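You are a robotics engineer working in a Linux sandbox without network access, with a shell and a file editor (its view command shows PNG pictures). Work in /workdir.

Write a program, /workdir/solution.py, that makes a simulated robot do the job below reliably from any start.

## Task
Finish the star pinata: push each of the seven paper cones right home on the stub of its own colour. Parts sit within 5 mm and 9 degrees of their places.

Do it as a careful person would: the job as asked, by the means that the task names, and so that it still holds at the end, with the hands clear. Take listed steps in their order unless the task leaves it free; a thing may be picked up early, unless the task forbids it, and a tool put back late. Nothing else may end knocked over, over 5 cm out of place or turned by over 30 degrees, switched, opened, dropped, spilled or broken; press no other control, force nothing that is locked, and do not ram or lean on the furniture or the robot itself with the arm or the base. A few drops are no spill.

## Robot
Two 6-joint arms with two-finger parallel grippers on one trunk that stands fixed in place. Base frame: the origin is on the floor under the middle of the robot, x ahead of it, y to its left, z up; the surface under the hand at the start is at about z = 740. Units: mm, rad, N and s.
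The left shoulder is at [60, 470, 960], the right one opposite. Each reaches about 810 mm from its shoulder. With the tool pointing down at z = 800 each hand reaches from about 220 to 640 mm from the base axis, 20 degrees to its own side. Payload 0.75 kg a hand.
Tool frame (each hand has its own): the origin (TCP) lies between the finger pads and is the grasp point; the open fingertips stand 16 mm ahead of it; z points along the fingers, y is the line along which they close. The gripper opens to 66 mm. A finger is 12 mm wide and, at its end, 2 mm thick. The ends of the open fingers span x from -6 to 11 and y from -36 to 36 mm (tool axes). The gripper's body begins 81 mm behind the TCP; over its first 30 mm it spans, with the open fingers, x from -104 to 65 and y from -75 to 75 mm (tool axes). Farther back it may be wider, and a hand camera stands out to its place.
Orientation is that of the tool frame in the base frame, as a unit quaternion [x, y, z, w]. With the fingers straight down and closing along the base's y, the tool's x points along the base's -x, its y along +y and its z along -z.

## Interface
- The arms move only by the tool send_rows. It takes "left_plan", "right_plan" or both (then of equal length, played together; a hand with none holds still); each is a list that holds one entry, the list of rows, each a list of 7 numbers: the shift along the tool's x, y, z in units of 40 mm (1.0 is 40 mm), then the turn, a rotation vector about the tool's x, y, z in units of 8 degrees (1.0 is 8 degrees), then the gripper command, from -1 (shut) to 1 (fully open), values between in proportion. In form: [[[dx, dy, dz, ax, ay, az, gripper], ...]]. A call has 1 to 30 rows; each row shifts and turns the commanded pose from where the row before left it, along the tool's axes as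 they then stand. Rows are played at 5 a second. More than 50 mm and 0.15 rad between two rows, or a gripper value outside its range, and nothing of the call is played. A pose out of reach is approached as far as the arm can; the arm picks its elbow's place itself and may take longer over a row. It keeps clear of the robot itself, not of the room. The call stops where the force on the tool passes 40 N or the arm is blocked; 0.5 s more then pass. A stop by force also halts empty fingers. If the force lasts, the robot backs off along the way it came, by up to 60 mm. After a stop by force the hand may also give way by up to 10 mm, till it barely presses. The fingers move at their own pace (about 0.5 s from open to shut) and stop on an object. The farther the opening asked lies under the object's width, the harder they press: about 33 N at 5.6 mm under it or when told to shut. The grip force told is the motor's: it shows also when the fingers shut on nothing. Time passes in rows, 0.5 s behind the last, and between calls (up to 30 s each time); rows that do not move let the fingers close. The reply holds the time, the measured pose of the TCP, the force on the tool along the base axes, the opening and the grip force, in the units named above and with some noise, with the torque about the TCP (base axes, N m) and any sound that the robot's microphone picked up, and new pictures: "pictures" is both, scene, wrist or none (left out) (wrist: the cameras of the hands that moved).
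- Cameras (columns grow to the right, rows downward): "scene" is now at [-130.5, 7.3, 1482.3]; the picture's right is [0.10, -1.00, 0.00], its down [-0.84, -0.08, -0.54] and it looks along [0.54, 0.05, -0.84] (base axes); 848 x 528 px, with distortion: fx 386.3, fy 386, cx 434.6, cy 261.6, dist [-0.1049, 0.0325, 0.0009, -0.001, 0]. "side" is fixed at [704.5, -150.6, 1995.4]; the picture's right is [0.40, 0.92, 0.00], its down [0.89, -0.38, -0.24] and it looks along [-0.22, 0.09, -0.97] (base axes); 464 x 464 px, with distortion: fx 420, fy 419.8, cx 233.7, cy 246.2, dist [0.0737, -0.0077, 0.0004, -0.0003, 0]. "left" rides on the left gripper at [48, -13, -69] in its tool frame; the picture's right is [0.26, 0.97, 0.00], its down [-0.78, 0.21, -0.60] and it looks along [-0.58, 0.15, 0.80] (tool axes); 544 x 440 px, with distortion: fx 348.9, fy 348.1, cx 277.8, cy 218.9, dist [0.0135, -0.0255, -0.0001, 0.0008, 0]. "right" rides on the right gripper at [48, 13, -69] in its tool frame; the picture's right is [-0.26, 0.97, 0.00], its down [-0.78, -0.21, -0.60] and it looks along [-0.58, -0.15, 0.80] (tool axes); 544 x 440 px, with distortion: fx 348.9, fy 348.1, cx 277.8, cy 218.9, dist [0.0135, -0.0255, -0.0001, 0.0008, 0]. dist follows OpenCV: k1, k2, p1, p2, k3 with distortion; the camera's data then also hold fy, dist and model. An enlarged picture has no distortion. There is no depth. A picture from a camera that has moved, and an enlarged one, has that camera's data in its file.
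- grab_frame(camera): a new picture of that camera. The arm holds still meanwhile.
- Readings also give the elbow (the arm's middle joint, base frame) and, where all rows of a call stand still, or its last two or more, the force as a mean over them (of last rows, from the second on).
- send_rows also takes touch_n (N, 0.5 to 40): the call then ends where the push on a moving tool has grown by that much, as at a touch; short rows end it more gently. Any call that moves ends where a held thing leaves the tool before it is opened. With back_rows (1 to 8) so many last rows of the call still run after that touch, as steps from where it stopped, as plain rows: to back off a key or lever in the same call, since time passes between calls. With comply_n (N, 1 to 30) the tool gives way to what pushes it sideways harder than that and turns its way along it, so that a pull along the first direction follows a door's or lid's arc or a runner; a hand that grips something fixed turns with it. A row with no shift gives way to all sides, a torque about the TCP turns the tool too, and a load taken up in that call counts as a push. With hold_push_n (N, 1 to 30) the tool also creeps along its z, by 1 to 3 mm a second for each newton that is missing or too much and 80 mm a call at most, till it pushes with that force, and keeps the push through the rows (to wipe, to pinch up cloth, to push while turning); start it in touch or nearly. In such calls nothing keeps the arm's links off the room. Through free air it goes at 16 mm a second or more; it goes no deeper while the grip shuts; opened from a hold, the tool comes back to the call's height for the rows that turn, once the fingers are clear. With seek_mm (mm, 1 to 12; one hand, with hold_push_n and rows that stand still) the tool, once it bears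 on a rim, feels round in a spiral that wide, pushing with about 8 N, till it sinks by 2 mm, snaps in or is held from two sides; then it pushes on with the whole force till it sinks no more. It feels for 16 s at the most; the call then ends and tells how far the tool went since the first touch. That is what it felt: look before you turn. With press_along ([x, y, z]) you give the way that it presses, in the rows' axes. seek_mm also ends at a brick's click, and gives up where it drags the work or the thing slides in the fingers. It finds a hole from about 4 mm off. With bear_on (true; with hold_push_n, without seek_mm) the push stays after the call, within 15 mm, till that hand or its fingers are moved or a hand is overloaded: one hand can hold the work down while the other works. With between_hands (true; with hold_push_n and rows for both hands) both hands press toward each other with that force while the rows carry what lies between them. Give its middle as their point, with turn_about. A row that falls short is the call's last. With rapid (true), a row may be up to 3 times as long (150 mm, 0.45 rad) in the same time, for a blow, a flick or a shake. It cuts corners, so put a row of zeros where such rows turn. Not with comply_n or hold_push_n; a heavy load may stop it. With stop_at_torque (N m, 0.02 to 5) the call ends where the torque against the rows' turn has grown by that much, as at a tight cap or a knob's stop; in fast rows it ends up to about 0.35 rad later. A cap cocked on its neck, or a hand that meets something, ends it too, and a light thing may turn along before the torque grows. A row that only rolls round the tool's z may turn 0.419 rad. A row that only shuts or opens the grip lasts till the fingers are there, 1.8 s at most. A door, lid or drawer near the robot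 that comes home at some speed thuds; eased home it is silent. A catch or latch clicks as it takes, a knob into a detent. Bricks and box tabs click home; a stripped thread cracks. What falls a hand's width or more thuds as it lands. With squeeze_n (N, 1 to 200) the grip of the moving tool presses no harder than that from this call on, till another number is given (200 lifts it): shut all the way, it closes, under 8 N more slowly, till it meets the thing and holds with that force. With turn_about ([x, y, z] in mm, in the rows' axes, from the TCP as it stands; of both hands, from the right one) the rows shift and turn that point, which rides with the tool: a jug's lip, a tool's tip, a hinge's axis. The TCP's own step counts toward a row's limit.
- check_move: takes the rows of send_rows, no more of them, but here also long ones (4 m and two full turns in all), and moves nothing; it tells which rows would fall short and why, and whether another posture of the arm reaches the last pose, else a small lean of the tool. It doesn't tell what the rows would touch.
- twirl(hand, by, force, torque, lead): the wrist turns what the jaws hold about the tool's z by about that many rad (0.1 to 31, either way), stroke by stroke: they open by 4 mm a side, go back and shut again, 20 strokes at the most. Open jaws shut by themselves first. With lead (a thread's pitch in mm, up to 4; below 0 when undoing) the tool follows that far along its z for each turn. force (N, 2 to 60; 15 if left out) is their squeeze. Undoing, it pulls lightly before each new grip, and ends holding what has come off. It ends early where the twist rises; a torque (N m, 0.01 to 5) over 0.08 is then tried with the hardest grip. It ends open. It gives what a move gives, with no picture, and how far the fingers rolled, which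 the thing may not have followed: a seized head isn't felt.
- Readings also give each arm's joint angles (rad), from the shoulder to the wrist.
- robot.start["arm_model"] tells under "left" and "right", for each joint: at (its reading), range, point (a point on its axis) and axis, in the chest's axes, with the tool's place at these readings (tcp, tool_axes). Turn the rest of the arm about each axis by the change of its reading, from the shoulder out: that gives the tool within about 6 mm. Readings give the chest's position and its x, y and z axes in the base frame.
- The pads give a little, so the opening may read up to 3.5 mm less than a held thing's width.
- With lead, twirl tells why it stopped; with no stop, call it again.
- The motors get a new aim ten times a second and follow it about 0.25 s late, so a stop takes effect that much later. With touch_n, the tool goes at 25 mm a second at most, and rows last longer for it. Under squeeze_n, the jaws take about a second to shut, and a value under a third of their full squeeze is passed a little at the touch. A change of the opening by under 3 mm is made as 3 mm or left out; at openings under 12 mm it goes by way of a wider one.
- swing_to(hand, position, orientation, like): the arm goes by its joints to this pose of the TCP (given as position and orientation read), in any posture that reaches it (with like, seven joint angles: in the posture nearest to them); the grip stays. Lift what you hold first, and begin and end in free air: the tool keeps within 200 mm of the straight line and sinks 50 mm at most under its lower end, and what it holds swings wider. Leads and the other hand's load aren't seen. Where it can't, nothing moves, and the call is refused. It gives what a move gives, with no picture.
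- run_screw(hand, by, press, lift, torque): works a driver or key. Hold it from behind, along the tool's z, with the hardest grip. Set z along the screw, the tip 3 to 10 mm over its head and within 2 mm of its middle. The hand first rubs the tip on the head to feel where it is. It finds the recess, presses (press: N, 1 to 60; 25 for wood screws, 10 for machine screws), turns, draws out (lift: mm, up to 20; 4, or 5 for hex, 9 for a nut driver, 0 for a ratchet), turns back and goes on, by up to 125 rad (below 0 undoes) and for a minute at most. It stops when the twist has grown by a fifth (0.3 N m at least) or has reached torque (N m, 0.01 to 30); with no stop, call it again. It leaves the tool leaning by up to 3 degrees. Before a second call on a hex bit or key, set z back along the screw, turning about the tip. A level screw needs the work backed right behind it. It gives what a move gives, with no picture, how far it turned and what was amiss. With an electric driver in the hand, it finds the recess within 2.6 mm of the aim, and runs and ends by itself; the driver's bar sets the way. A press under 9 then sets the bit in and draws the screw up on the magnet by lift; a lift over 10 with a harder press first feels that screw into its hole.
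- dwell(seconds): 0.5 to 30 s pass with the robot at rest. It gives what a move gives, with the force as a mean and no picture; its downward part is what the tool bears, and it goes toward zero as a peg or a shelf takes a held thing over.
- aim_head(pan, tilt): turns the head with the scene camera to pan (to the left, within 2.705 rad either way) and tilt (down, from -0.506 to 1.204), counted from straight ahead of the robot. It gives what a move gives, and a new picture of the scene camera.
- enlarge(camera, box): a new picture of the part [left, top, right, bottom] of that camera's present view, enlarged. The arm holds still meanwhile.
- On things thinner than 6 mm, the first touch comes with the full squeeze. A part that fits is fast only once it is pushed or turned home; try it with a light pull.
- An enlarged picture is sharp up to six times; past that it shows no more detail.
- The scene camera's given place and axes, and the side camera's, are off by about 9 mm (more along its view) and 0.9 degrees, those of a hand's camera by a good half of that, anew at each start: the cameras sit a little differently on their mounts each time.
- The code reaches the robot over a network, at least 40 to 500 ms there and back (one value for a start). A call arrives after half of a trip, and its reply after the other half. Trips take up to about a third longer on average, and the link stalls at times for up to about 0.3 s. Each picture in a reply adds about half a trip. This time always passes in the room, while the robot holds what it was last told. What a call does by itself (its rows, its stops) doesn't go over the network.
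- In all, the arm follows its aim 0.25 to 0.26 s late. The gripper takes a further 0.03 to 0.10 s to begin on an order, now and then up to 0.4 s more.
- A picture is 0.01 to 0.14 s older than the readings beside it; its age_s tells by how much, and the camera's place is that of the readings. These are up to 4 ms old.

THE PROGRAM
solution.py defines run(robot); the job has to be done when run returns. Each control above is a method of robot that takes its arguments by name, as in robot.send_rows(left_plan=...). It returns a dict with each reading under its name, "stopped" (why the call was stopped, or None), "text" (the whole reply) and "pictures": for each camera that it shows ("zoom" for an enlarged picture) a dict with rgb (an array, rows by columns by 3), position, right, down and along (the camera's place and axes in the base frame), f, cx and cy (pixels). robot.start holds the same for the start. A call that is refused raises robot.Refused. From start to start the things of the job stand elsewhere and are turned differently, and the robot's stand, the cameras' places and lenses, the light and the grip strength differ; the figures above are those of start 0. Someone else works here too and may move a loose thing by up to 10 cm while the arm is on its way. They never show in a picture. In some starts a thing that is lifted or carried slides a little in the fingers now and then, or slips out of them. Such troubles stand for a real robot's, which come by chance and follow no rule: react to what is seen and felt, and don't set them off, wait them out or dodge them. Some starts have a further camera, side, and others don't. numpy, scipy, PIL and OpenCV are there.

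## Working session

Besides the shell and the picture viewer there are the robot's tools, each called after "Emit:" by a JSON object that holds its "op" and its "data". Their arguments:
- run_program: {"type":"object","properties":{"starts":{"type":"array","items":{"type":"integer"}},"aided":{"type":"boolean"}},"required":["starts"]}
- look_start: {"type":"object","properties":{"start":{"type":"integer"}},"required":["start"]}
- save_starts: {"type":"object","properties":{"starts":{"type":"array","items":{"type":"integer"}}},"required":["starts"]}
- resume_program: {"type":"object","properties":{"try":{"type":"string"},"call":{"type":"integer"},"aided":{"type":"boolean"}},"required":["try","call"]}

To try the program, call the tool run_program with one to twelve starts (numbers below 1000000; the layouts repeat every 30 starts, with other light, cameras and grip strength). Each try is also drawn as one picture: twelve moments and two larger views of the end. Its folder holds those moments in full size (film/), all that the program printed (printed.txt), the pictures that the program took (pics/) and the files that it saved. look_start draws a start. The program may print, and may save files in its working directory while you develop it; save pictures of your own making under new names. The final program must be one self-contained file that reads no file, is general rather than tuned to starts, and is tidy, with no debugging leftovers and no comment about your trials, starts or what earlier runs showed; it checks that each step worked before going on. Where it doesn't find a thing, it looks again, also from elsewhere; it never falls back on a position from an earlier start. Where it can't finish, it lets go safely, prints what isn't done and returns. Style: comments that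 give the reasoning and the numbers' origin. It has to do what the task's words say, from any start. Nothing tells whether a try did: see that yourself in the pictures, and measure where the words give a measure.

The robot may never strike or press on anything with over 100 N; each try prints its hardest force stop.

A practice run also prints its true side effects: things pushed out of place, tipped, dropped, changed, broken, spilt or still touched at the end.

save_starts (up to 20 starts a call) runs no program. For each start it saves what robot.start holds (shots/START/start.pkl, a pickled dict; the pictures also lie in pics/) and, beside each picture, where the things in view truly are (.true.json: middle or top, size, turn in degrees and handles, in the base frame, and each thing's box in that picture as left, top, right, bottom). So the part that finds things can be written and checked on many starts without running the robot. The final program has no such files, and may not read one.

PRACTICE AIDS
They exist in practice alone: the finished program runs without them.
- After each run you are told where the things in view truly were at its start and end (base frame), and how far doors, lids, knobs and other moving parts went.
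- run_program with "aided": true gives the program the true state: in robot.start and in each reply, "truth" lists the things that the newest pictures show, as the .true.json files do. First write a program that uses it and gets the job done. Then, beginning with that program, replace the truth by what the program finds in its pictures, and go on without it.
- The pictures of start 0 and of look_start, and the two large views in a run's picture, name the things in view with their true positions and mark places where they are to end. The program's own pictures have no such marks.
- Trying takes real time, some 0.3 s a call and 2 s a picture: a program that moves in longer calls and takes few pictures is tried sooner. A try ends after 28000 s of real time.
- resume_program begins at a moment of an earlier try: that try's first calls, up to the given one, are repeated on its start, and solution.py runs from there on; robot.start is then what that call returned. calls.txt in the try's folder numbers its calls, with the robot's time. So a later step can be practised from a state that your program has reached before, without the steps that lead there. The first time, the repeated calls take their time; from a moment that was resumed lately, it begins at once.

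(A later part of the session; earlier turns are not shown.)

```bash
cd /workdir && cat src/p1_base.py src/p2_see.py
```

```text
"""Finish the star pinata: push seven paper cones home on the stubs of their colours.

The job goes in steps, and before each one the head camera surveys the table with the arms out
of its way. A step is one of these: a hand takes a cone by its collar and slides it on its stub;
it pushes a cone again that is not home; or, where no stub that is still bare can be reached, it
takes the ball by its top stub and moves and turns it. So the top cone comes last.

The joint readings are off by a centimetre and some degrees, so every grasp and every push is
aimed by the hand's own camera, with outline models of the ball and the cones.

Units are mm, N and rad. A pose is a 4 x 4 matrix; most helpers also take stacks of poses.
"""
from collections import namedtuple
from copy import copy
from functools import cache
from itertools import product

import cv2
import numpy as np
from scipy.ndimage import map_coordinates
from scipy.optimize import least_squares
from scipy.spatial import ConvexHull
from scipy.spatial.distance import cdist
from scipy.spatial.transform import Rotation

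DEG = np.pi / 180
UP = np.array([0.0, 0.0, 1.0])

# ------------------------------------------------------------------------------------------------
# The things. Their sizes were measured on enlarged pictures. Places along a stub count from the
# ball's middle, places along a cone from its mouth.
# ------------------------------------------------------------------------------------------------
TABLE = 740.0
BALL_Z = TABLE + 118.5
BALL_RADIUS = 63.0
RING = ["orange", "blue", "purple", "pink", "yellow", "green"]   # anticlockwise, seen from above
TOP = "red"
ORDER = ["yellow", "green", "orange", "pink", "purple", "blue", TOP]   # as on the leaflet
STUB_RISE = 22 * DEG
STUB_TIP = 100.6
SEAT = 68.6                  # the rosette's face, where the mouth of a cone that is home rests
LYING_DIP = 8 * DEG          # a lying cone rests on its collar and its tip

# Hue, its spread (degrees) and the least saturation of each paper. Orange has the hue of the
# table, whose saturation is 0.4 to 0.7.
PAPERS = {"red": (2, 9, 0.58), "orange": (22, 9, 0.74), "yellow": (46, 12, 0.6),
          "green": (118, 35, 0.33), "blue": (224, 20, 0.35), "purple": (285, 27, 0.33),
          "pink": (340, 13, 0.4), "gold": (39, 11, 0.45)}

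# Outlines of the round parts. "sides": (place, radius, place, radius, samples, roughness) of a
# wall. "rims": (place, radius, slope of the face before, of the face after, roughness).
# "marks": (place, radius, way out of the band) of the gold band's borders.
STUB_OUTLINE = {
    "sides": [(72.0, 16.4, 95.5, 16.4, 12, 0.1), (95.5, 16.4, STUB_TIP, 13.5, 2, 0.2)],
    "rims": [(STUB_TIP, 13.5, 30, 90, 0.2), (95.5, 16.4, 0, 30, 0.2)]}
ROSETTE_OUTLINE = {"rims": [(SEAT, 26.6, 0, 90, 1.0), (62.2, 26.6, -90, 0, 1.2)]}
CONE_OUTLINE = {
    "sides": [(32.0, 20.0, 98.0, 4.47, 24, 0.1), (2.0, 23.1, 18.0, 23.0, 7, 0.4)],
    "rims": [(0.0, 22.6, -90, 0, 0.3)],
    "marks": [(20.0, 22.4, -1), (28.0, 21.55, 1)]}
STUB_PROFILE = [(SEAT, 16.4), (95.5, 16.4), (STUB_TIP, 13.5)]
ROSETTE_PROFILE = [(62.2, 27.5), (SEAT, 27.5)]
CONE_PROFILE = [(0.0, 23.0), (20.0, 23.0), (28.0, 21.5), (104.0, 3.0)]
TASSEL_PROFILE = [(104.0, 3.0), (119.0, 10.0)]
BALL_PROFILE = [(-64.0, 17.0), (-47.0, 47.0), (-17.0, 64.0), (17.0, 64.0), (47.0, 47.0), (64.0, 17.0)]


class Trouble(Exception):
    """A step did not work out; the hands are made safe and the job is looked at anew."""


# ------------------------------------------------------------------------------------------------
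# Poses
# ------------------------------------------------------------------------------------------------
def unit(v):
    v = np.asarray(v, float)
    return v / np.linalg.norm(v, axis=-1, keepdims=True)


def wrap(angle):
    return (angle + np.pi) % (2 * np.pi) - np.pi


def pose(rotation=np.eye(3), place=(0.0, 0.0, 0.0)):
    rotation, place = np.asarray(rotation, float), np.asarray(place, float)
    out = np.zeros(np.broadcast_shapes(rotation.shape[:-2], place.shape[:-1]) + (4, 4))
    out[..., :3, :3], out[..., :3, 3], out[..., 3, 3] = rotation, place, 1
    return out


def about(axis, angle):
    """The rotation(s) about the x, y or z axis (0, 1, 2)."""
    angle = np.asarray(angle, float)
    out = np.zeros(angle.shape + (3, 3))
    i, j = (axis + 1) % 3, (axis + 2) % 3
    out[..., axis, axis] = 1
    out[..., i, i] = out[..., j, j] = np.cos(angle)
    out[..., j, i], out[..., i, j] = np.sin(angle), -np.sin(angle)
    return out


def turn(vector):
    return Rotation.from_rotvec(vector).as_matrix()


def turn_vector(rotation):
    return Rotation.from_matrix(rotation).as_rotvec()


def inv(t):
    return np.linalg.inv(t)


def along(distance):
    """A shift along a frame's own z."""
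    return pose(place=np.multiply.outer(distance, UP))


def shifted(t, shift):
    return pose(t[..., :3, :3], t[..., :3, 3] + shift)


def carry(t, points):
    return points @ np.swapaxes(t[..., :3, :3], -1, -2) + t[..., None, :3, 3]


def twist(start, end):
    """Shift and turn, along the outer axes, that lead from one pose to another."""
    spin = turn_vector(end[..., :3, :3] @ np.swapaxes(start[..., :3, :3], -1, -2))
    return np.concatenate([end[..., :3, 3] - start[..., :3, 3], spin], -1)


def twisted(t, step):
    return pose(turn(step[..., 3:]) @ t[..., :3, :3], t[..., :3, 3] + step[..., :3])


def distance(a, b):
    return float(np.linalg.norm(a[:3, 3] - b[:3, 3]))


def angle_between(a, b):
    return float(np.arccos(np.clip(a @ b, -1, 1)))


def with_y_toward(t, y):
    """The same axis of a round thing, with its frame spun so that y points the given way."""
    z = t[:3, 2]
    x = unit(np.cross(y, z))
    return pose(np.stack([x, np.cross(z, x), z], 1), t[:3, 3])


def ball_pose(x, y, yaw):
    x, y = np.broadcast_arrays(x, y)
    return pose(about(2, yaw), np.stack([x, y, np.full(x.shape, BALL_Z)], -1))


def yaw_of(t):
    return float(np.arctan2(t[1, 0], t[0, 0]))


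@cache
def stub_frame(colour):
    """A stub in the ball's frame: z runs out along it, and a side stub's x points downward."""
    if colour == TOP:
        return pose()
    return pose(about(2, RING.index(colour) * 60 * DEG) @ about(1, 90 * DEG - STUB_RISE))


# ------------------------------------------------------------------------------------------------
# Seeing
# ------------------------------------------------------------------------------------------------
def likeness(rgb, colour):
    """How much each pixel looks like a paper, from 0 to 1."""
    hsv = cv2.cvtColor(np.ascontiguousarray(rgb, np.float32) / 255, cv2.COLOR_RGB2HSV)
    hue, spread, saturation = PAPERS[colour]
    off = np.abs((hsv[..., 0] - hue + 180) % 360 - 180)
    return (np.clip((spread - off) / 4 + 0.5, 0, 1)
            * np.clip((hsv[..., 1] - saturation) / 0.1 + 0.5, 0, 1)
            * np.clip((hsv[..., 2] - 0.08) / 0.06, 0, 1))


def given_camera(picture):
    axes = np.stack([picture["right"], picture["down"], picture["along"]], 1)
    return pose(Rotation.from_matrix(axes).as_matrix(), picture["position"])


def on_round(place, radius, angles):
    place, radius, angles = np.broadcast_arrays(place, radius, angles)
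    return np.stack([radius * np.cos(angles), radius * np.sin(angles), place], -1)


class View:
    """A picture together with the pose that its camera is believed to have."""

    def __init__(self, picture, camera):
        self.rgb = picture["rgb"].astype(np.float32)
        self.size = np.array(self.rgb.shape[1::-1])
        self.camera = camera
        self.eye = camera[:3, 3]
        self.focal = np.array([picture["f"], picture.get("fy", picture["f"])], float)
        self.middle = np.array([picture["cx"], picture["cy"]], float)
        self.dist = np.asarray(picture.get("dist", np.zeros(5)), float)
        self._papers = {}

    def within(self, frame):
        """The same view, with all places counted in another frame."""
        view = copy(self)
        view.camera = inv(frame) @ self.camera
        view.eye = view.camera[:3, 3]
        return view

    def paper(self, colour):
        if colour not in self._papers:
            self._papers[colour] = likeness(self.rgb, colour)
        return self._papers[colour]

    def depth(self, points):
        return (points - self.eye) @ self.camera[:3, 2]

    def scale(self, points):
        """Pixels per mm at these points."""
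        return self.focal[0] / np.maximum(self.depth(points), 10)

    def project(self, points):
        local = (points - self.eye) @ self.camera[:3, :3]
        # The lens formula folds back far outside the picture, hence the clip.
        flat = np.clip(local[..., :2] / np.maximum(local[..., 2:], 10), -1.6, 1.6)
        x, y = flat[..., 0], flat[..., 1]
        k1, k2, p1, p2 = self.dist[:4]
        r2 = x * x + y * y
        gain = 1 + k1 * r2 + k2 * r2 * r2
        bent = np.stack([x * gain + 2 * p1 * x * y + p2 * (r2 + 2 * x * x),
                         y * gain + 2 * p2 * x * y + p1 * (r2 + 2 * y * y)], -1)
        return bent * self.focal + self.middle

    def on_level(self, pixels, height):
        """Where the rays through these pixels meet a level plane."""
        flat = (np.asarray(pixels, float).reshape(-1, 1, 2) - self.middle) / self.focal
        flat = cv2.undistortPoints(flat, np.eye(3), self.dist)[:, 0]
        rays = np.c_[flat, np.ones(len(flat))] @ self.camera[:3, :3].T
        return self.eye + rays * ((height - self.eye[2]) / np.minimum(rays[:, 2], -0.02))[:, None]

    def inside(self, pixels, border=0):
        return ((pixels >= border) & (pixels <= self.size - 1 - border)).all(-1)

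    def lookup(self, image, pixels):
        """An image's values at these pixels, 0 outside of it."""
        at = np.clip(np.round(pixels).astype(int), 0, self.size - 1)
        return image[at[..., 1], at[..., 0]] * self.inside(pixels)

    def cover(self, solids, margin=0.0):
        """The pixels covered by some convex solids, each grown by a margin (mm)."""
        mask = np.zeros(self.rgb.shape[:2], np.uint8)
        for points in solids:
            if self.depth(points).max() > 10:
                hull = cv2.convexHull(np.round(self.project(points)).astype(np.int32))
                cv2.fillConvexPoly(mask, hull, 1)
                if margin:
                    cv2.polylines(mask, [hull], True, 1, int(2 * margin * self.scale(points).min()) + 1)
        return mask


def round_solid(frame, profile):
    return carry(frame, np.vstack([on_round(s, r, np.arange(20) * np.pi / 10) for s, r in profile]))


def cone_solids(*cones):
    return [round_solid(cone, profile) for cone in cones for profile in (CONE_PROFILE, TASSEL_PROFILE)]


def ball_solids(ball):
    return [round_solid(ball, BALL_PROFILE)] + [
        round_solid(ball @ stub_frame(colour), profile)
        for colour in ORDER for profile in (STUB_PROFILE, ROSETTE_PROFILE)]


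def ball_shape(covered=()):
    """The ball's outline as (frame, colour, outline); stubs under a cone are left out."""
    shape = [(stub_frame(c), c, ROSETTE_OUTLINE) for c in ORDER]
    return shape + [(stub_frame(c), c, STUB_OUTLINE) for c in ORDER if c not in covered]


def cone_shape(colour):
    return [(pose(), colour, CONE_OUTLINE)]


def outline_points(outline, colour, eye):
    """The outline of a round part as seen from an eye, all in the part's frame.

    Yields points, their tangents, the ways out of the paper, the paper and its roughness.
    """
    for s0, r0, s1, r1, count, rough in outline.get("sides", ()):
        # A wall's edge lies where the line of sight grazes it.
        graze = (r0 - (r0 - r1) / (s1 - s0) * (eye[2] - s0)) / max(np.hypot(*eye[:2]), 1e-6)
        if abs(graze) < 0.95:
            angles = np.arctan2(eye[1], eye[0]) + np.repeat([-1, 1], count) * np.arccos(graze)
            share = np.tile((np.arange(count) + 0.5) / count, 2)[:, None]
            low, high = on_round(s0, r0, angles), on_round(s1, r1, angles)
            yield low + share * (high - low), high - low, on_round(0, 1, angles), colour, rough
    angles = np.arange(53) * 2 * np.pi / 53
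    tangents = on_round(0, 1, angles + np.pi / 2)
    for s, r, before, after, rough in outline.get("rims", ()):
        # A rim is part of the outline where just one of its two faces is turned to the eye.
        points = on_round(s, r, angles)
        faces = [on_round(np.sin(a * DEG), np.cos(a * DEG), angles) for a in (before, after)]
        seen = (faces[0] * (eye - points)).sum(1) * (faces[1] * (eye - points)).sum(1) < 0
        yield points[seen], tangents[seen], (faces[0] + faces[1])[seen], colour, rough
    for s, r, way in outline.get("marks", ()):
        points = on_round(s, r, angles)
        seen = (on_round(0, 1, angles) * unit(eye - points)).sum(1) > 0.3
        yield points[seen], tangents[seen], np.tile(way * UP, (seen.sum(), 1)), "gold", 0.1


def find_edges(view, pixels, normals, colour, reach):
    """How far along each normal a paper ends (px), and whether such an end was found."""
    steps = np.arange(-reach - 6, reach + 7.0)
    lines = pixels[:, None] + normals[:, None] * steps[:, None]
    sideways = normals[:, None, ::-1] * [-1.5, 1.5]
    strips = sum(cv2.remap(view.rgb, (lines + k * sideways).astype(np.float32), None,
                           cv2.INTER_LINEAR, borderMode=cv2.BORDER_REPLICATE) for k in (-1, 0, 1)) / 3
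    # The hue tells which edge is meant: paper for five pixels, then none for five.
    total = np.pad(np.cumsum(likeness(strips, colour), 1), ((0, 0), (1, 0)))
    i = np.arange(6, 2 * reach + 7)
    fall = (total[:, i] - total[:, i - 5] - total[:, i + 6] + total[:, i + 1]) / 5
    best = np.argmax(fall - 0.25 * np.abs(steps[i]) / reach, 1)
    rows = np.arange(len(best))
    found = fall[rows, best] > 0.35
    # The edge itself lies where the colours of both sides mix half and half, whatever the blur.
    offset = steps[best + 6]
    for _ in range(2):
        at = np.clip(np.round(offset + reach + 6).astype(int), 4, 2 * reach + 8)
        window = strips[rows[:, None], at[:, None] + np.arange(-4, 5)]
        outer = window[:, -2:].mean(1, keepdims=True)
        contrast = window[:, :2].mean(1, keepdims=True) - outer
        power = (contrast ** 2).sum(2) + 1e-6
        mix = np.clip(((window[:, 2:7] - outer) * contrast).sum(2) / power, -0.1, 1.1)
        offset = steps[at] - 2.5 + mix.sum(1)
    found &= (power[:, 0] > 12 ** 2) & view.inside(pixels + normals * offset[:, None], 4)
    return offset, found


def match_outline(view, shape, body, reach, hidden, ball):
    """Pairs a body's outline with the picture's edges.

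    Gives the points, their normals in the picture, the offsets to the edges, which of these were
    found, and how far off each may fairly be (px). Points under the mask `hidden` or behind the
    ball are left out.
    """
    groups = {}
    for frame, colour, outline in shape:
        frame = body @ frame
        eye = carry(inv(frame), view.eye[None])[0]
        for points, tangents, outward, paper, rough in outline_points(outline, colour, eye):
            groups.setdefault(paper, []).append(np.c_[
                carry(frame, points), tangents @ frame[:3, :3].T, outward @ frame[:3, :3].T,
                np.full(len(points), rough)])
    out = [np.zeros((0, 8))]
    for paper, group in groups.items():
        group = np.vstack(group)
        pixels = view.project(group[:, :3])
        keep = view.inside(pixels, 5) & (view.depth(group[:, :3]) > 20)
        if hidden is not None:
            keep &= view.lookup(hidden, pixels) == 0
        if ball is not None:
            sight, to_ball = unit(view.eye - group[:, :3]), ball[:3, 3] - group[:, :3]
            keep &= (((sight * to_ball).sum(1) < 0)
                     | (np.linalg.norm(np.cross(sight, to_ball), axis=1) > BALL_RADIUS))
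        if not keep.any():
            continue
        points, tangents, outward, rough = np.split(group[keep], [3, 6, 9], 1)
        pixels = pixels[keep]
        normals = unit((view.project(points + 0.01 * tangents) - pixels)[:, ::-1] * [-1, 1] + 1e-12)
        flip = ((view.project(points + 0.01 * outward) - pixels) * normals).sum(1) < 0
        normals[flip] *= -1
        offset, found = find_edges(view, pixels, normals, paper, reach)
        out.append(np.c_[points, normals, offset, found, np.hypot(0.6, rough[:, 0] * view.scale(points))])
    out = np.vstack(out)
    return out[:, :3], out[:, 3:5], out[:, 5], out[:, 6] > 0, out[:, 7]


def fit_outline(view, shape, guess, doubt, search, hidden=None, ball=None, start=None):
    """Moves a body until its outline lies on the picture's edges.

    `doubt` is how far the guess may be off (x, y, z in mm, three turns in degrees), `search` how
    far to look for edges at first (mm). `ball` is what may stand in front; "self" if the body is
    the ball. Gives the pose and the share of the outline that fits.
    """
    body = guess if start is None else start
    doubt = np.asarray(doubt, float) * [1, 1, 1, DEG, DEG, DEG]
    reach = float(np.clip(search * view.scale(body[:3, 3]), 4, 60))
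    reaches = [int(reach)] + [int(r) for r in reach * 0.65 ** np.arange(8) if r > 4] + [4, 3]
    share = 0.0
    for reach in reaches:
        points, normals, offset, found, noise = match_outline(
            view, shape, body, reach, hidden, body if isinstance(ball, str) else ball)
        if found.sum() < 10:
            return body, 0.0
        count = len(found)
        points, normals, offset, noise = points[found], normals[found], offset[found], noise[found]
        moves = np.concatenate([np.broadcast_to(np.eye(3)[:, None], (3,) + points.shape),
                                np.cross(np.eye(3)[:, None], points - body[:3, 3]) / 100])
        slopes = ((view.project(points + 0.01 * moves) - view.project(points)) * normals).sum(2).T
        slopes *= [100, 100, 100, 1e4, 1e4, 1e4]
        step, slack = np.zeros(6), np.hypot(noise, (reach - 3) / 4)
        for _ in range(6):
            # Cauchy weights; neighbouring samples err alike, so each counts as a quarter.
            miss = offset - slopes @ step
            weights = 0.25 / (slack ** 2 + miss ** 2 / 2)
            step = np.linalg.solve((slopes.T * weights) @ slopes + np.diag(doubt ** -2),
                                   (slopes.T * weights) @ offset + twist(body, guess) / doubt ** 2)
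        body = twisted(body, step)
        share = (np.abs(offset - slopes @ step) < 2.5 * noise).sum() / max(count, 30)
    return body, float(share)


def search_ball(view):
    """The place and turn on the table at which the seven colours fit the picture best."""
    x, y = np.mgrid[200:850:8.0, -650:650:8.0].reshape(2, -1)
    yaws = np.arange(0, 360, 7.5) * DEG
    score = 0
    for colour in ORDER:
        image = cv2.GaussianBlur(view.paper(colour), (0, 0), 6 * view.focal[0] / np.linalg.norm(
            view.eye - view.on_level([view.middle], BALL_Z)[0]).clip(200, 900))
        stubs = about(2, yaws) @ stub_frame(colour)[:3, 2] * 84
        points = np.c_[x, y, np.full(len(x), BALL_Z)][:, None] + stubs
        score = score + view.lookup(image, view.project(points))
    place, yaw = np.unravel_index(np.argmax(score), score.shape)
    return ball_pose(x[place], y[place], yaws[yaw]), float(score.max())


def upright(cone):
    return cone[2, 2] > 0.7


def resting_cone(place, heading=None):
    """A cone on the table with its mouth at this place: upright, or lying with this heading."""
    if heading is None:
        return pose(place=[*place[:2], TABLE])
    return pose(about(2, heading) @ about(1, 90 * DEG + LYING_DIP), [*place[:2], TABLE + 22.5])


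def search_cone(view, colour, hidden):
    """Resting cones that explain patches of their colour, as (overlap, pose), the best first."""
    free = 1 - hidden
    # The closing bridges the gold band.
    bridge = int(5 * view.scale(view.on_level([view.size / 2], TABLE)[0])) * 2 + 3
    mask = cv2.morphologyEx(free * (view.paper(colour) > 0.5), cv2.MORPH_CLOSE, np.ones((bridge, bridge)))
    _, labels, stats, middles = cv2.connectedComponentsWithStats(mask)
    areas, places = stats[:, cv2.CC_STAT_AREA], view.on_level(middles, TABLE + 30)
    # A cone's silhouette covers 1600 to 3200 square mm; a part of it may be hidden.
    size = areas / view.scale(places) ** 2
    likely = (size > 250) & (size < 7000) & (np.abs(places[:, :2] - [550, 0]) < [400, 800]).all(1)
    found = []
    for label in [k for k in np.argsort(np.abs(np.log(size / 2500))) if k and likely[k]][:4]:
        patch = (labels == label).astype(np.uint8)
        options = []
        for heading in [None, *np.arange(0, 360, 15) * DEG]:
            cone = resting_cone([0, 0], heading)
            middle = (cone @ along(36))[:3, 3]           # of the silhouette, roughly
            aim = view.on_level([middles[label]], middle[2])[0]
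            for _ in range(3):
                cone = shifted(cone, aim - middle)
                model = view.cover(cone_solids(cone)) & free
                x, y, width, height = cv2.boundingRect(model)
                rows, columns = np.nonzero(model[y:y + height, x:x + width])
                if not len(rows):
                    break
                middle = view.on_level([[x + columns.mean(), y + rows.mean()]], middle[2])[0]
            both = cv2.countNonZero(patch & model)
            options.append((both / (areas[label] + len(rows) - both), cone))
        found += [options[0], max(options[1:], key=lambda option: option[0])]
    return sorted((option for option in found if option[0] > 0.3), key=lambda option: -option[0])


def find_cone(view, colour, hidden):
    """The cone of this colour on the table, or None.

    An upright cone has much the same silhouette as one that lies pointing away; the outline with
    the gold band tells them apart.
    """
    fits = [fit_outline(view, cone_shape(colour), guess, [15, 15, 6, 1.5, 1.5, 12], 10, hidden)
            for _, guess in search_cone(view, colour, hidden)[:4]]
    cone, share = max(fits, key=lambda fit: fit[1] + 0.05 * upright(fit[0]), default=(None, 0))
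    if share < 0.35:
        return None
    rest = resting_cone(cone[:3, 3], None if upright(cone) else np.arctan2(cone[1, 2], cone[0, 2]))
    # The line of sight is surer than the distance along it.
    return shifted(rest, view.on_level([view.project(cone[:3, 3])], rest[2, 3])[0] - rest[:3, 3])


def find_seated(view, ball, colour, hidden):
    """Whether a cone shows on its stub, and its pose in the stub's frame if that can be told."""
    view = view.within(ball @ stub_frame(colour))
    beyond = np.outer(np.arange(STUB_TIP + 12, SEAT + 98, 4), UP)
    # A cone hangs down a little on a side stub, and by more if it is only part way on.
    shows = max(view.lookup(view.paper(colour), view.project(beyond + [droop, 0, 0])).mean()
                for droop in (0, 6, 14))
    if shows < 0.3:
        return False, None
    cone, share = max((fit_outline(view, cone_shape(colour), along(SEAT + gap), [2, 2, 8, 4, 4, 1], 7,
                                   hidden, pose()) for gap in (0, 12, 24)), key=lambda fit: fit[1])
    return True, with_y_toward(cone, [0, 1, 0]) if share > 0.4 else None


def search_leaflet(view):
    """The leaflet as a box (pose, half sizes), or None; it is 420 wide, 265 high and leans back."""
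    hsv = cv2.cvtColor(view.rgb / 255, cv2.COLOR_RGB2HSV)
    white = ((hsv[..., 1] < 0.25) & (hsv[..., 2] > 0.42)).astype(np.uint8)
    white = cv2.morphologyEx(white, cv2.MORPH_CLOSE, np.ones((5, 5)))
    contours, _ = cv2.findContours(white, cv2.RETR_EXTERNAL, cv2.CHAIN_APPROX_SIMPLE)
    for contour in sorted(contours, key=cv2.contourArea, reverse=True)[:4]:
        corners = view.on_level(cv2.approxPolyDP(cv2.convexHull(contour), 3, True), TABLE)
        edges = [(a, b) for a, b in zip(corners, np.roll(corners, 1, 0))
                 if 250 < abs(a[1] - b[1]) < 520 and abs(a[0] - b[0]) < 200]
        if not edges:
            continue
        a, b = min(edges, key=lambda edge: edge[0][0] + edge[1][0])
        middle = (a + b) / 2
        if 400 < middle[0] < 1100 and abs(middle[1]) < 750:
            back = np.arctan((a[0] - b[0]) / (b[1] - a[1]))
            front = pose(about(2, back) @ about(1, 20 * DEG), middle)
            half = np.array([90, max(210, 420 - np.linalg.norm(a - b) / 2), 145])
            return front @ pose(place=[half[0], 0, half[2]]), half
    return None


OPEN = 66.0
# The outline of an open finger in the tool's frame (the other one is its mirror image).
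FINGER = np.array([[16.4, 46.8, -20.0], [8.8, 32.2, 16.0], [-1.6, 32.5, 14.5], [-8.5, 33.0, -20.0]])


def finger_solids(hand, gap):
    roots = FINGER[[0, 3]] + 0.8 * (FINGER[[0, 3]] - FINGER[[1, 2]])
    finger = np.vstack([FINGER, roots]) + [0, (gap - OPEN) / 2, 0]
    return [carry(hand, finger * [1, side, 1]) for side in (-1, 1)]


def search_camera_shift(pictures, mount):
    """How far a hand camera sits from its given place, told by where its dark fingers show."""
    points, tangents = [], []
    for side in (-1, 1):
        corners = FINGER * [1, side, 1]
        for a, b, count in zip(corners, corners[1:], (10, 4, 10)):
            points += [a + (b - a) * (k + 1) / (count + 1) for k in range(count)]
            tangents += [side * (a - b)] * count
    points, tangents = np.array(points), np.array(tangents)
    view = View(pictures[0], mount)
    brightness = np.mean([np.log(p["rgb"].max(2) + 10.0) for p in pictures], 0)
    shift = np.zeros(3)
    # The mount is off by about 3 mm across the view and 6 mm along it: search 4 times as far.
    for span, count, blur in ((13.0, 19, 3.0), (1.5, 11, 1.0)):
        grid = np.linspace(-span, span, count)
        shifts = shift + np.stack(np.meshgrid(grid, grid, 2 * grid), -1).reshape(-1, 3) @ mount[:3, :3].T
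        pixels = view.project(points - shifts[:, None])
        normals = unit(view.project(points + 0.001 * tangents - shifts[:, None]) - pixels)
        normals = normals[..., ::-1] * [1, -1] * (blur + 0.7)
        image = cv2.GaussianBlur(brightness, (0, 0), blur)
        outer, inner = (map_coordinates(image, (pixels + k * normals).T[::-1], order=1, mode="nearest")
                        for k in (1, -1))
        shift = shifts[np.argmax(np.tanh((outer - inner) / 0.6).mean(0))]
    return shift
```

```bash
cd /workdir && cat src/p3_arm.py
```

```text
# ------------------------------------------------------------------------------------------------
# The arms. Lengths and joint ranges are those of the robot's arm model; at zero readings an arm
# points straight up, and its joints turn about z, y, y, z, y, z.
# ------------------------------------------------------------------------------------------------
UPPER_ARM = np.array([59.6, 0.0, 300.0])
FOREARM = 300.0
HAND = 199.7
CRANK = np.arctan2(UPPER_ARM[0], UPPER_ARM[2])
LOWEST = np.array([-3.054, -1.815, 0.035, -3.054, -1.833, -3.054])
HIGHEST = np.array([3.054, 1.222, 3.107, 3.054, 2.199, 3.054])
FRICTION = np.array([0.12, 0.55, 0.33, 0.15, 0.2, 0.2]) * DEG   # the least that each joint trails by

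# How far the joints' zeros, and an arm's base as the scene camera sees it, may fairly be off.
ERROR_SCALE = np.r_[np.full(6, 2 * DEG), np.full(3, 8.0), np.full(3, 0.7 * DEG)]


def links(joints):
    """The elbow, the wrist and the tool's pose, counted from the shoulder."""
    q = np.moveaxis(joints, -1, 0)
    upper = about(2, q[0]) @ about(1, q[1])
    fore = upper @ about(1, q[2])
    tool = fore @ about(2, q[3]) @ about(1, q[4]) @ about(2, q[5])
    elbow = upper @ UPPER_ARM
    wrist = elbow + fore[..., 2] * FOREARM
    return elbow, wrist, pose(tool, wrist + tool[..., 2] * HAND)


def postures(tool):
    """Both sets of joints that reach a pose; out of reach, the elbow comes out straight."""
    x, y, z = np.moveaxis(tool[..., :3, 3] - HAND * tool[..., :3, 2], -1, 0)
    upper = np.linalg.norm(UPPER_ARM)
    bend = np.arccos(np.clip((x * x + y * y + z * z - upper ** 2 - FOREARM ** 2)
                             / (2 * upper * FOREARM), -1, 1))
    waist = np.arctan2(y, x)
    shoulder = (np.arctan2(np.hypot(x, y), z) - CRANK
                - np.arctan2(FOREARM * np.sin(bend), upper + FOREARM * np.cos(bend)))
    elbow = bend + CRANK
    r = np.swapaxes(about(2, waist) @ about(1, shoulder + elbow), -1, -2) @ tool[..., :3, :3]
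    roll, spin = np.arctan2(r[..., 1, 2], r[..., 0, 2]), np.arctan2(r[..., 2, 1], -r[..., 2, 0])
    pitch = np.arccos(np.clip(r[..., 2, 2], -1, 1))
    return np.stack([np.stack([waist, shoulder, elbow, roll, pitch, spin], -1),
                     np.stack([waist, shoulder, elbow, wrap(roll + np.pi), -pitch, wrap(spin + np.pi)], -1)])


def nearest(options, joints):
    return options[np.argmin(np.abs(options - joints).sum(-1))]


def between(start, end, count):
    """Even steps from one pose to another, without the first and with the last."""
    return twisted(start, np.outer(np.arange(1, count + 1) / count, twist(start, end)))


class Link:
    """The line to the robot; it keeps the latest reply."""

    def __init__(self, robot):
        self.robot = robot
        self.reply = robot.start

    def call(self, control, **arguments):
        try:
            reply = getattr(self.robot, control)(**arguments)
        except self.robot.Refused as refusal:
            raise Trouble(f"{control} was refused: {refusal}") from None
        self.reply = {**self.reply, **reply}
        return reply

    def picture(self, camera):
        return self.call("grab_frame", camera=camera)["pictures"][camera]


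class Arm:
    """One arm. "Joints" are readings; a "hand" is the pose that the tool is believed to have."""

    def __init__(self, link, name):
        self.link, self.name = link, name
        self.side = 1 if name == "left" else -1
        start = link.robot.start
        place = np.add(start["chest position"], start["arm_model"][name]["point"][1])
        self.shoulder = pose(place=place)
        self.mount = inv(self.reading) @ given_camera(start["pictures"][name])
        self.errors = np.zeros(12)
        self.sightings = []
        self.rest = nearest(self.postures(pose(about(1, np.pi), [360, 560 * self.side, 1100])), [0, 0, 1.5, 0, 1.5, 0])
        self.opening = OPEN
        self.held = None                 # a held cone's pose in the tool's frame
        self.way_out = None              # where to go first, in a straight line, from among things
        self.resume()

    def resume(self):
        """Goes on from where the arm stands, as after a stop."""
        self.aim = self.reading
        self.goal = self.joints
        self.bias = np.zeros(6)
        self.slack = np.zeros(6)

    def read(self, what):
        return self.link.reply[f"{self.name}_{what}"]

    @property
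    def reading(self):
        return pose(Rotation.from_quat(self.read("orientation")).as_matrix(), self.read("position"))

    @property
    def joints(self):
        # The left arm counts its three rolling joints the other way round.
        told = np.delete(self.read("joint angles"), 2) * np.where([1, 0, 0, 1, 0, 1], -self.side, 1)
        if abs(told[4]) < 0.1:
            return told
        return nearest(postures(inv(self.shoulder) @ self.reading), told)

    def frames(self, joints, errors=None):
        """The elbow, the wrist and the hand in the room."""
        errors = self.errors if errors is None else errors
        base = twisted(self.shoulder, errors[6:])
        elbow, wrist, tool = links(joints + errors[:6])
        return elbow @ base[:3, :3].T + base[:3, 3], wrist @ base[:3, :3].T + base[:3, 3], base @ tool

    @property
    def hand(self):
        return self.frames(self.joints)[2]

    def postures(self, hands):
        return postures(inv(twisted(self.shoulder, self.errors[6:])) @ hands) - self.errors[:6]

    def look(self):
        self.play([self.goal], pictures="wrist")
        return View(self.link.reply["pictures"][self.name], self.hand @ self.mount)

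    def learn(self, seen, known, noise):
        """Notes where a thing shows and where it is known to be; gives the first as it now seems.

        `noise` is how far the two poses may differ all the same (mm and degrees).
        """
        offset = inv(self.hand) @ seen
        self.sightings.append((self.joints, offset, known, np.multiply(noise, [1, 1, 1, DEG, DEG, DEG])))
        self.refit()
        return self.hand @ offset

    def forget(self, first, place):
        """Drops the sightings, from the given one on, of a thing that has left this place."""
        kept = [sighting for k, sighting in enumerate(self.sightings)
                if k < first or distance(sighting[2], place) > 1]
        if len(kept) < len(self.sightings):
            self.sightings = kept
            self.refit()

    def refit(self):
        """Fits the arm's errors so that things show to its camera where they are known to be."""
        if not self.sightings:
            self.errors = np.zeros(12)
            return
        joints, offsets, places, noises = (np.array(column) for column in zip(*self.sightings))

        def misses(scaled):
            miss = twist(places, self.frames(joints, scaled * ERROR_SCALE)[2] @ offsets) / noises
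            # A sighting that fits badly as a whole loses its weight.
            miss /= (1 + (miss ** 2).sum(1, keepdims=True) / 25) ** 0.25
            return np.r_[miss.ravel(), scaled]
        self.errors = least_squares(misses, self.errors / ERROR_SCALE).x * ERROR_SCALE

    def take_up(self, step):
        """A joint that turns back stays put until its aim has crossed the friction: lead by that."""
        self.slack = np.clip(self.slack + 3 * step, -FRICTION, FRICTION)
        return self.slack

    def play(self, path, **options):
        """Plays one row for each set of joints."""
        for first in range(0, len(path), 30):
            part = np.asarray(path[first:first + 30])
            leads = [self.take_up(step) for step in np.diff(np.vstack([self.goal, part]), axis=0)]
            aims = self.shoulder @ links(part + leads + self.bias)[2]
            steps = inv(np.concatenate([self.aim[None], aims[:-1]])) @ aims
            rows = np.c_[steps[:, :3, 3] / 40, turn_vector(steps[:, :3, :3]) / (8 * DEG),
                         np.full(len(steps), 2 * self.opening / OPEN - 1)]
            reply = self.link.call("send_rows", **{f"{self.name}_plan": [rows.tolist()]}, **options)
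            self.aim, self.goal = aims[-1], part[-1]
            if reply["stopped"]:
                self.resume()
                raise Trouble(f"the {self.name} arm was stopped: {reply['stopped']}")

    def follow(self, corners, stride=32.0):
        """Goes through these sets of joints, at `stride` mm a row at most."""
        path = []
        for start, end in zip([self.goal] + list(corners), corners):
            fine = np.linspace(start, end, 200)
            tools = links(fine)[2]
            steps = twist(tools[:-1], tools[1:])
            # A row may turn by 0.15 rad; 0.12 leaves room for the bias.
            rows = np.maximum(np.linalg.norm(steps[:, :3], axis=1) / stride, np.maximum(
                np.linalg.norm(steps[:, 3:], axis=1), np.abs(end - start).max() / 199) / 0.12)
            # The first and the last three rows are slower, so that nothing is jolted.
            done = np.r_[0, np.cumsum(rows)]
            rows /= np.clip((np.minimum(done, done[-1] - done)[:-1] + 0.7) / 2.5, 0, 1)
            done = np.r_[0, np.cumsum(rows)]
            marks = np.linspace(0, done[-1], int(done[-1]) + 2)[1:]
            path += list(start + np.interp(marks, done, np.linspace(0, 1, 200))[:, None] * (end - start))
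        self.play(path)
        if np.abs(self.joints - self.goal).max() > 0.3:
            self.resume()
            raise Trouble(f"the {self.name} arm has not come to the posture that was planned")

    def line(self, hands, stride=10.0):
        """Goes through these poses on straight lines, at `stride` mm a row at most."""
        path, joints = [], self.goal
        for start, end in zip([self.frames(joints)[2]] + list(hands), hands):
            step = twist(start, end)
            count = int(max(np.linalg.norm(step[:3]), 160 * np.linalg.norm(step[3:])) / stride) + 1
            for hand in between(start, end, count):
                joints = nearest(self.postures(hand), joints)
                path.append(joints)
        self.play(path)

    def correct(self):
        """The soft joints come to rest short of their goal; aiming farther makes that up."""
        miss = self.goal - self.joints
        self.take_up(miss)
        self.bias = np.clip(self.bias + 0.7 * miss, -5 * DEG, 5 * DEG)

    def settle(self, hand, within, stride=10.0):
        """Goes straight to a pose and corrects until it is within so many mm."""
        self.line([hand], stride)
        place, spent = self.hand, 0.0
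        for _ in range(6):
            miss = distance(self.hand, hand)
            if miss < within:
                break
            # Friction holds a joint for a few mm of its aim. What holds for 25 is in the way.
            if distance(self.hand, place) > 0.3 * miss:
                place, spent = self.hand, 0.0
            if spent > 25:
                self.resume()
                raise Trouble(f"something is in the {self.name} arm's way")
            spent += 0.7 * miss
            self.correct()
            self.line([hand])

    def grip(self, opening, **options):
        """Sets the fingers and waits for them; gives the gap that they reach."""
        self.opening = opening
        self.play([self.goal] * 4, **options)
        return self.read("finger_gap")
```

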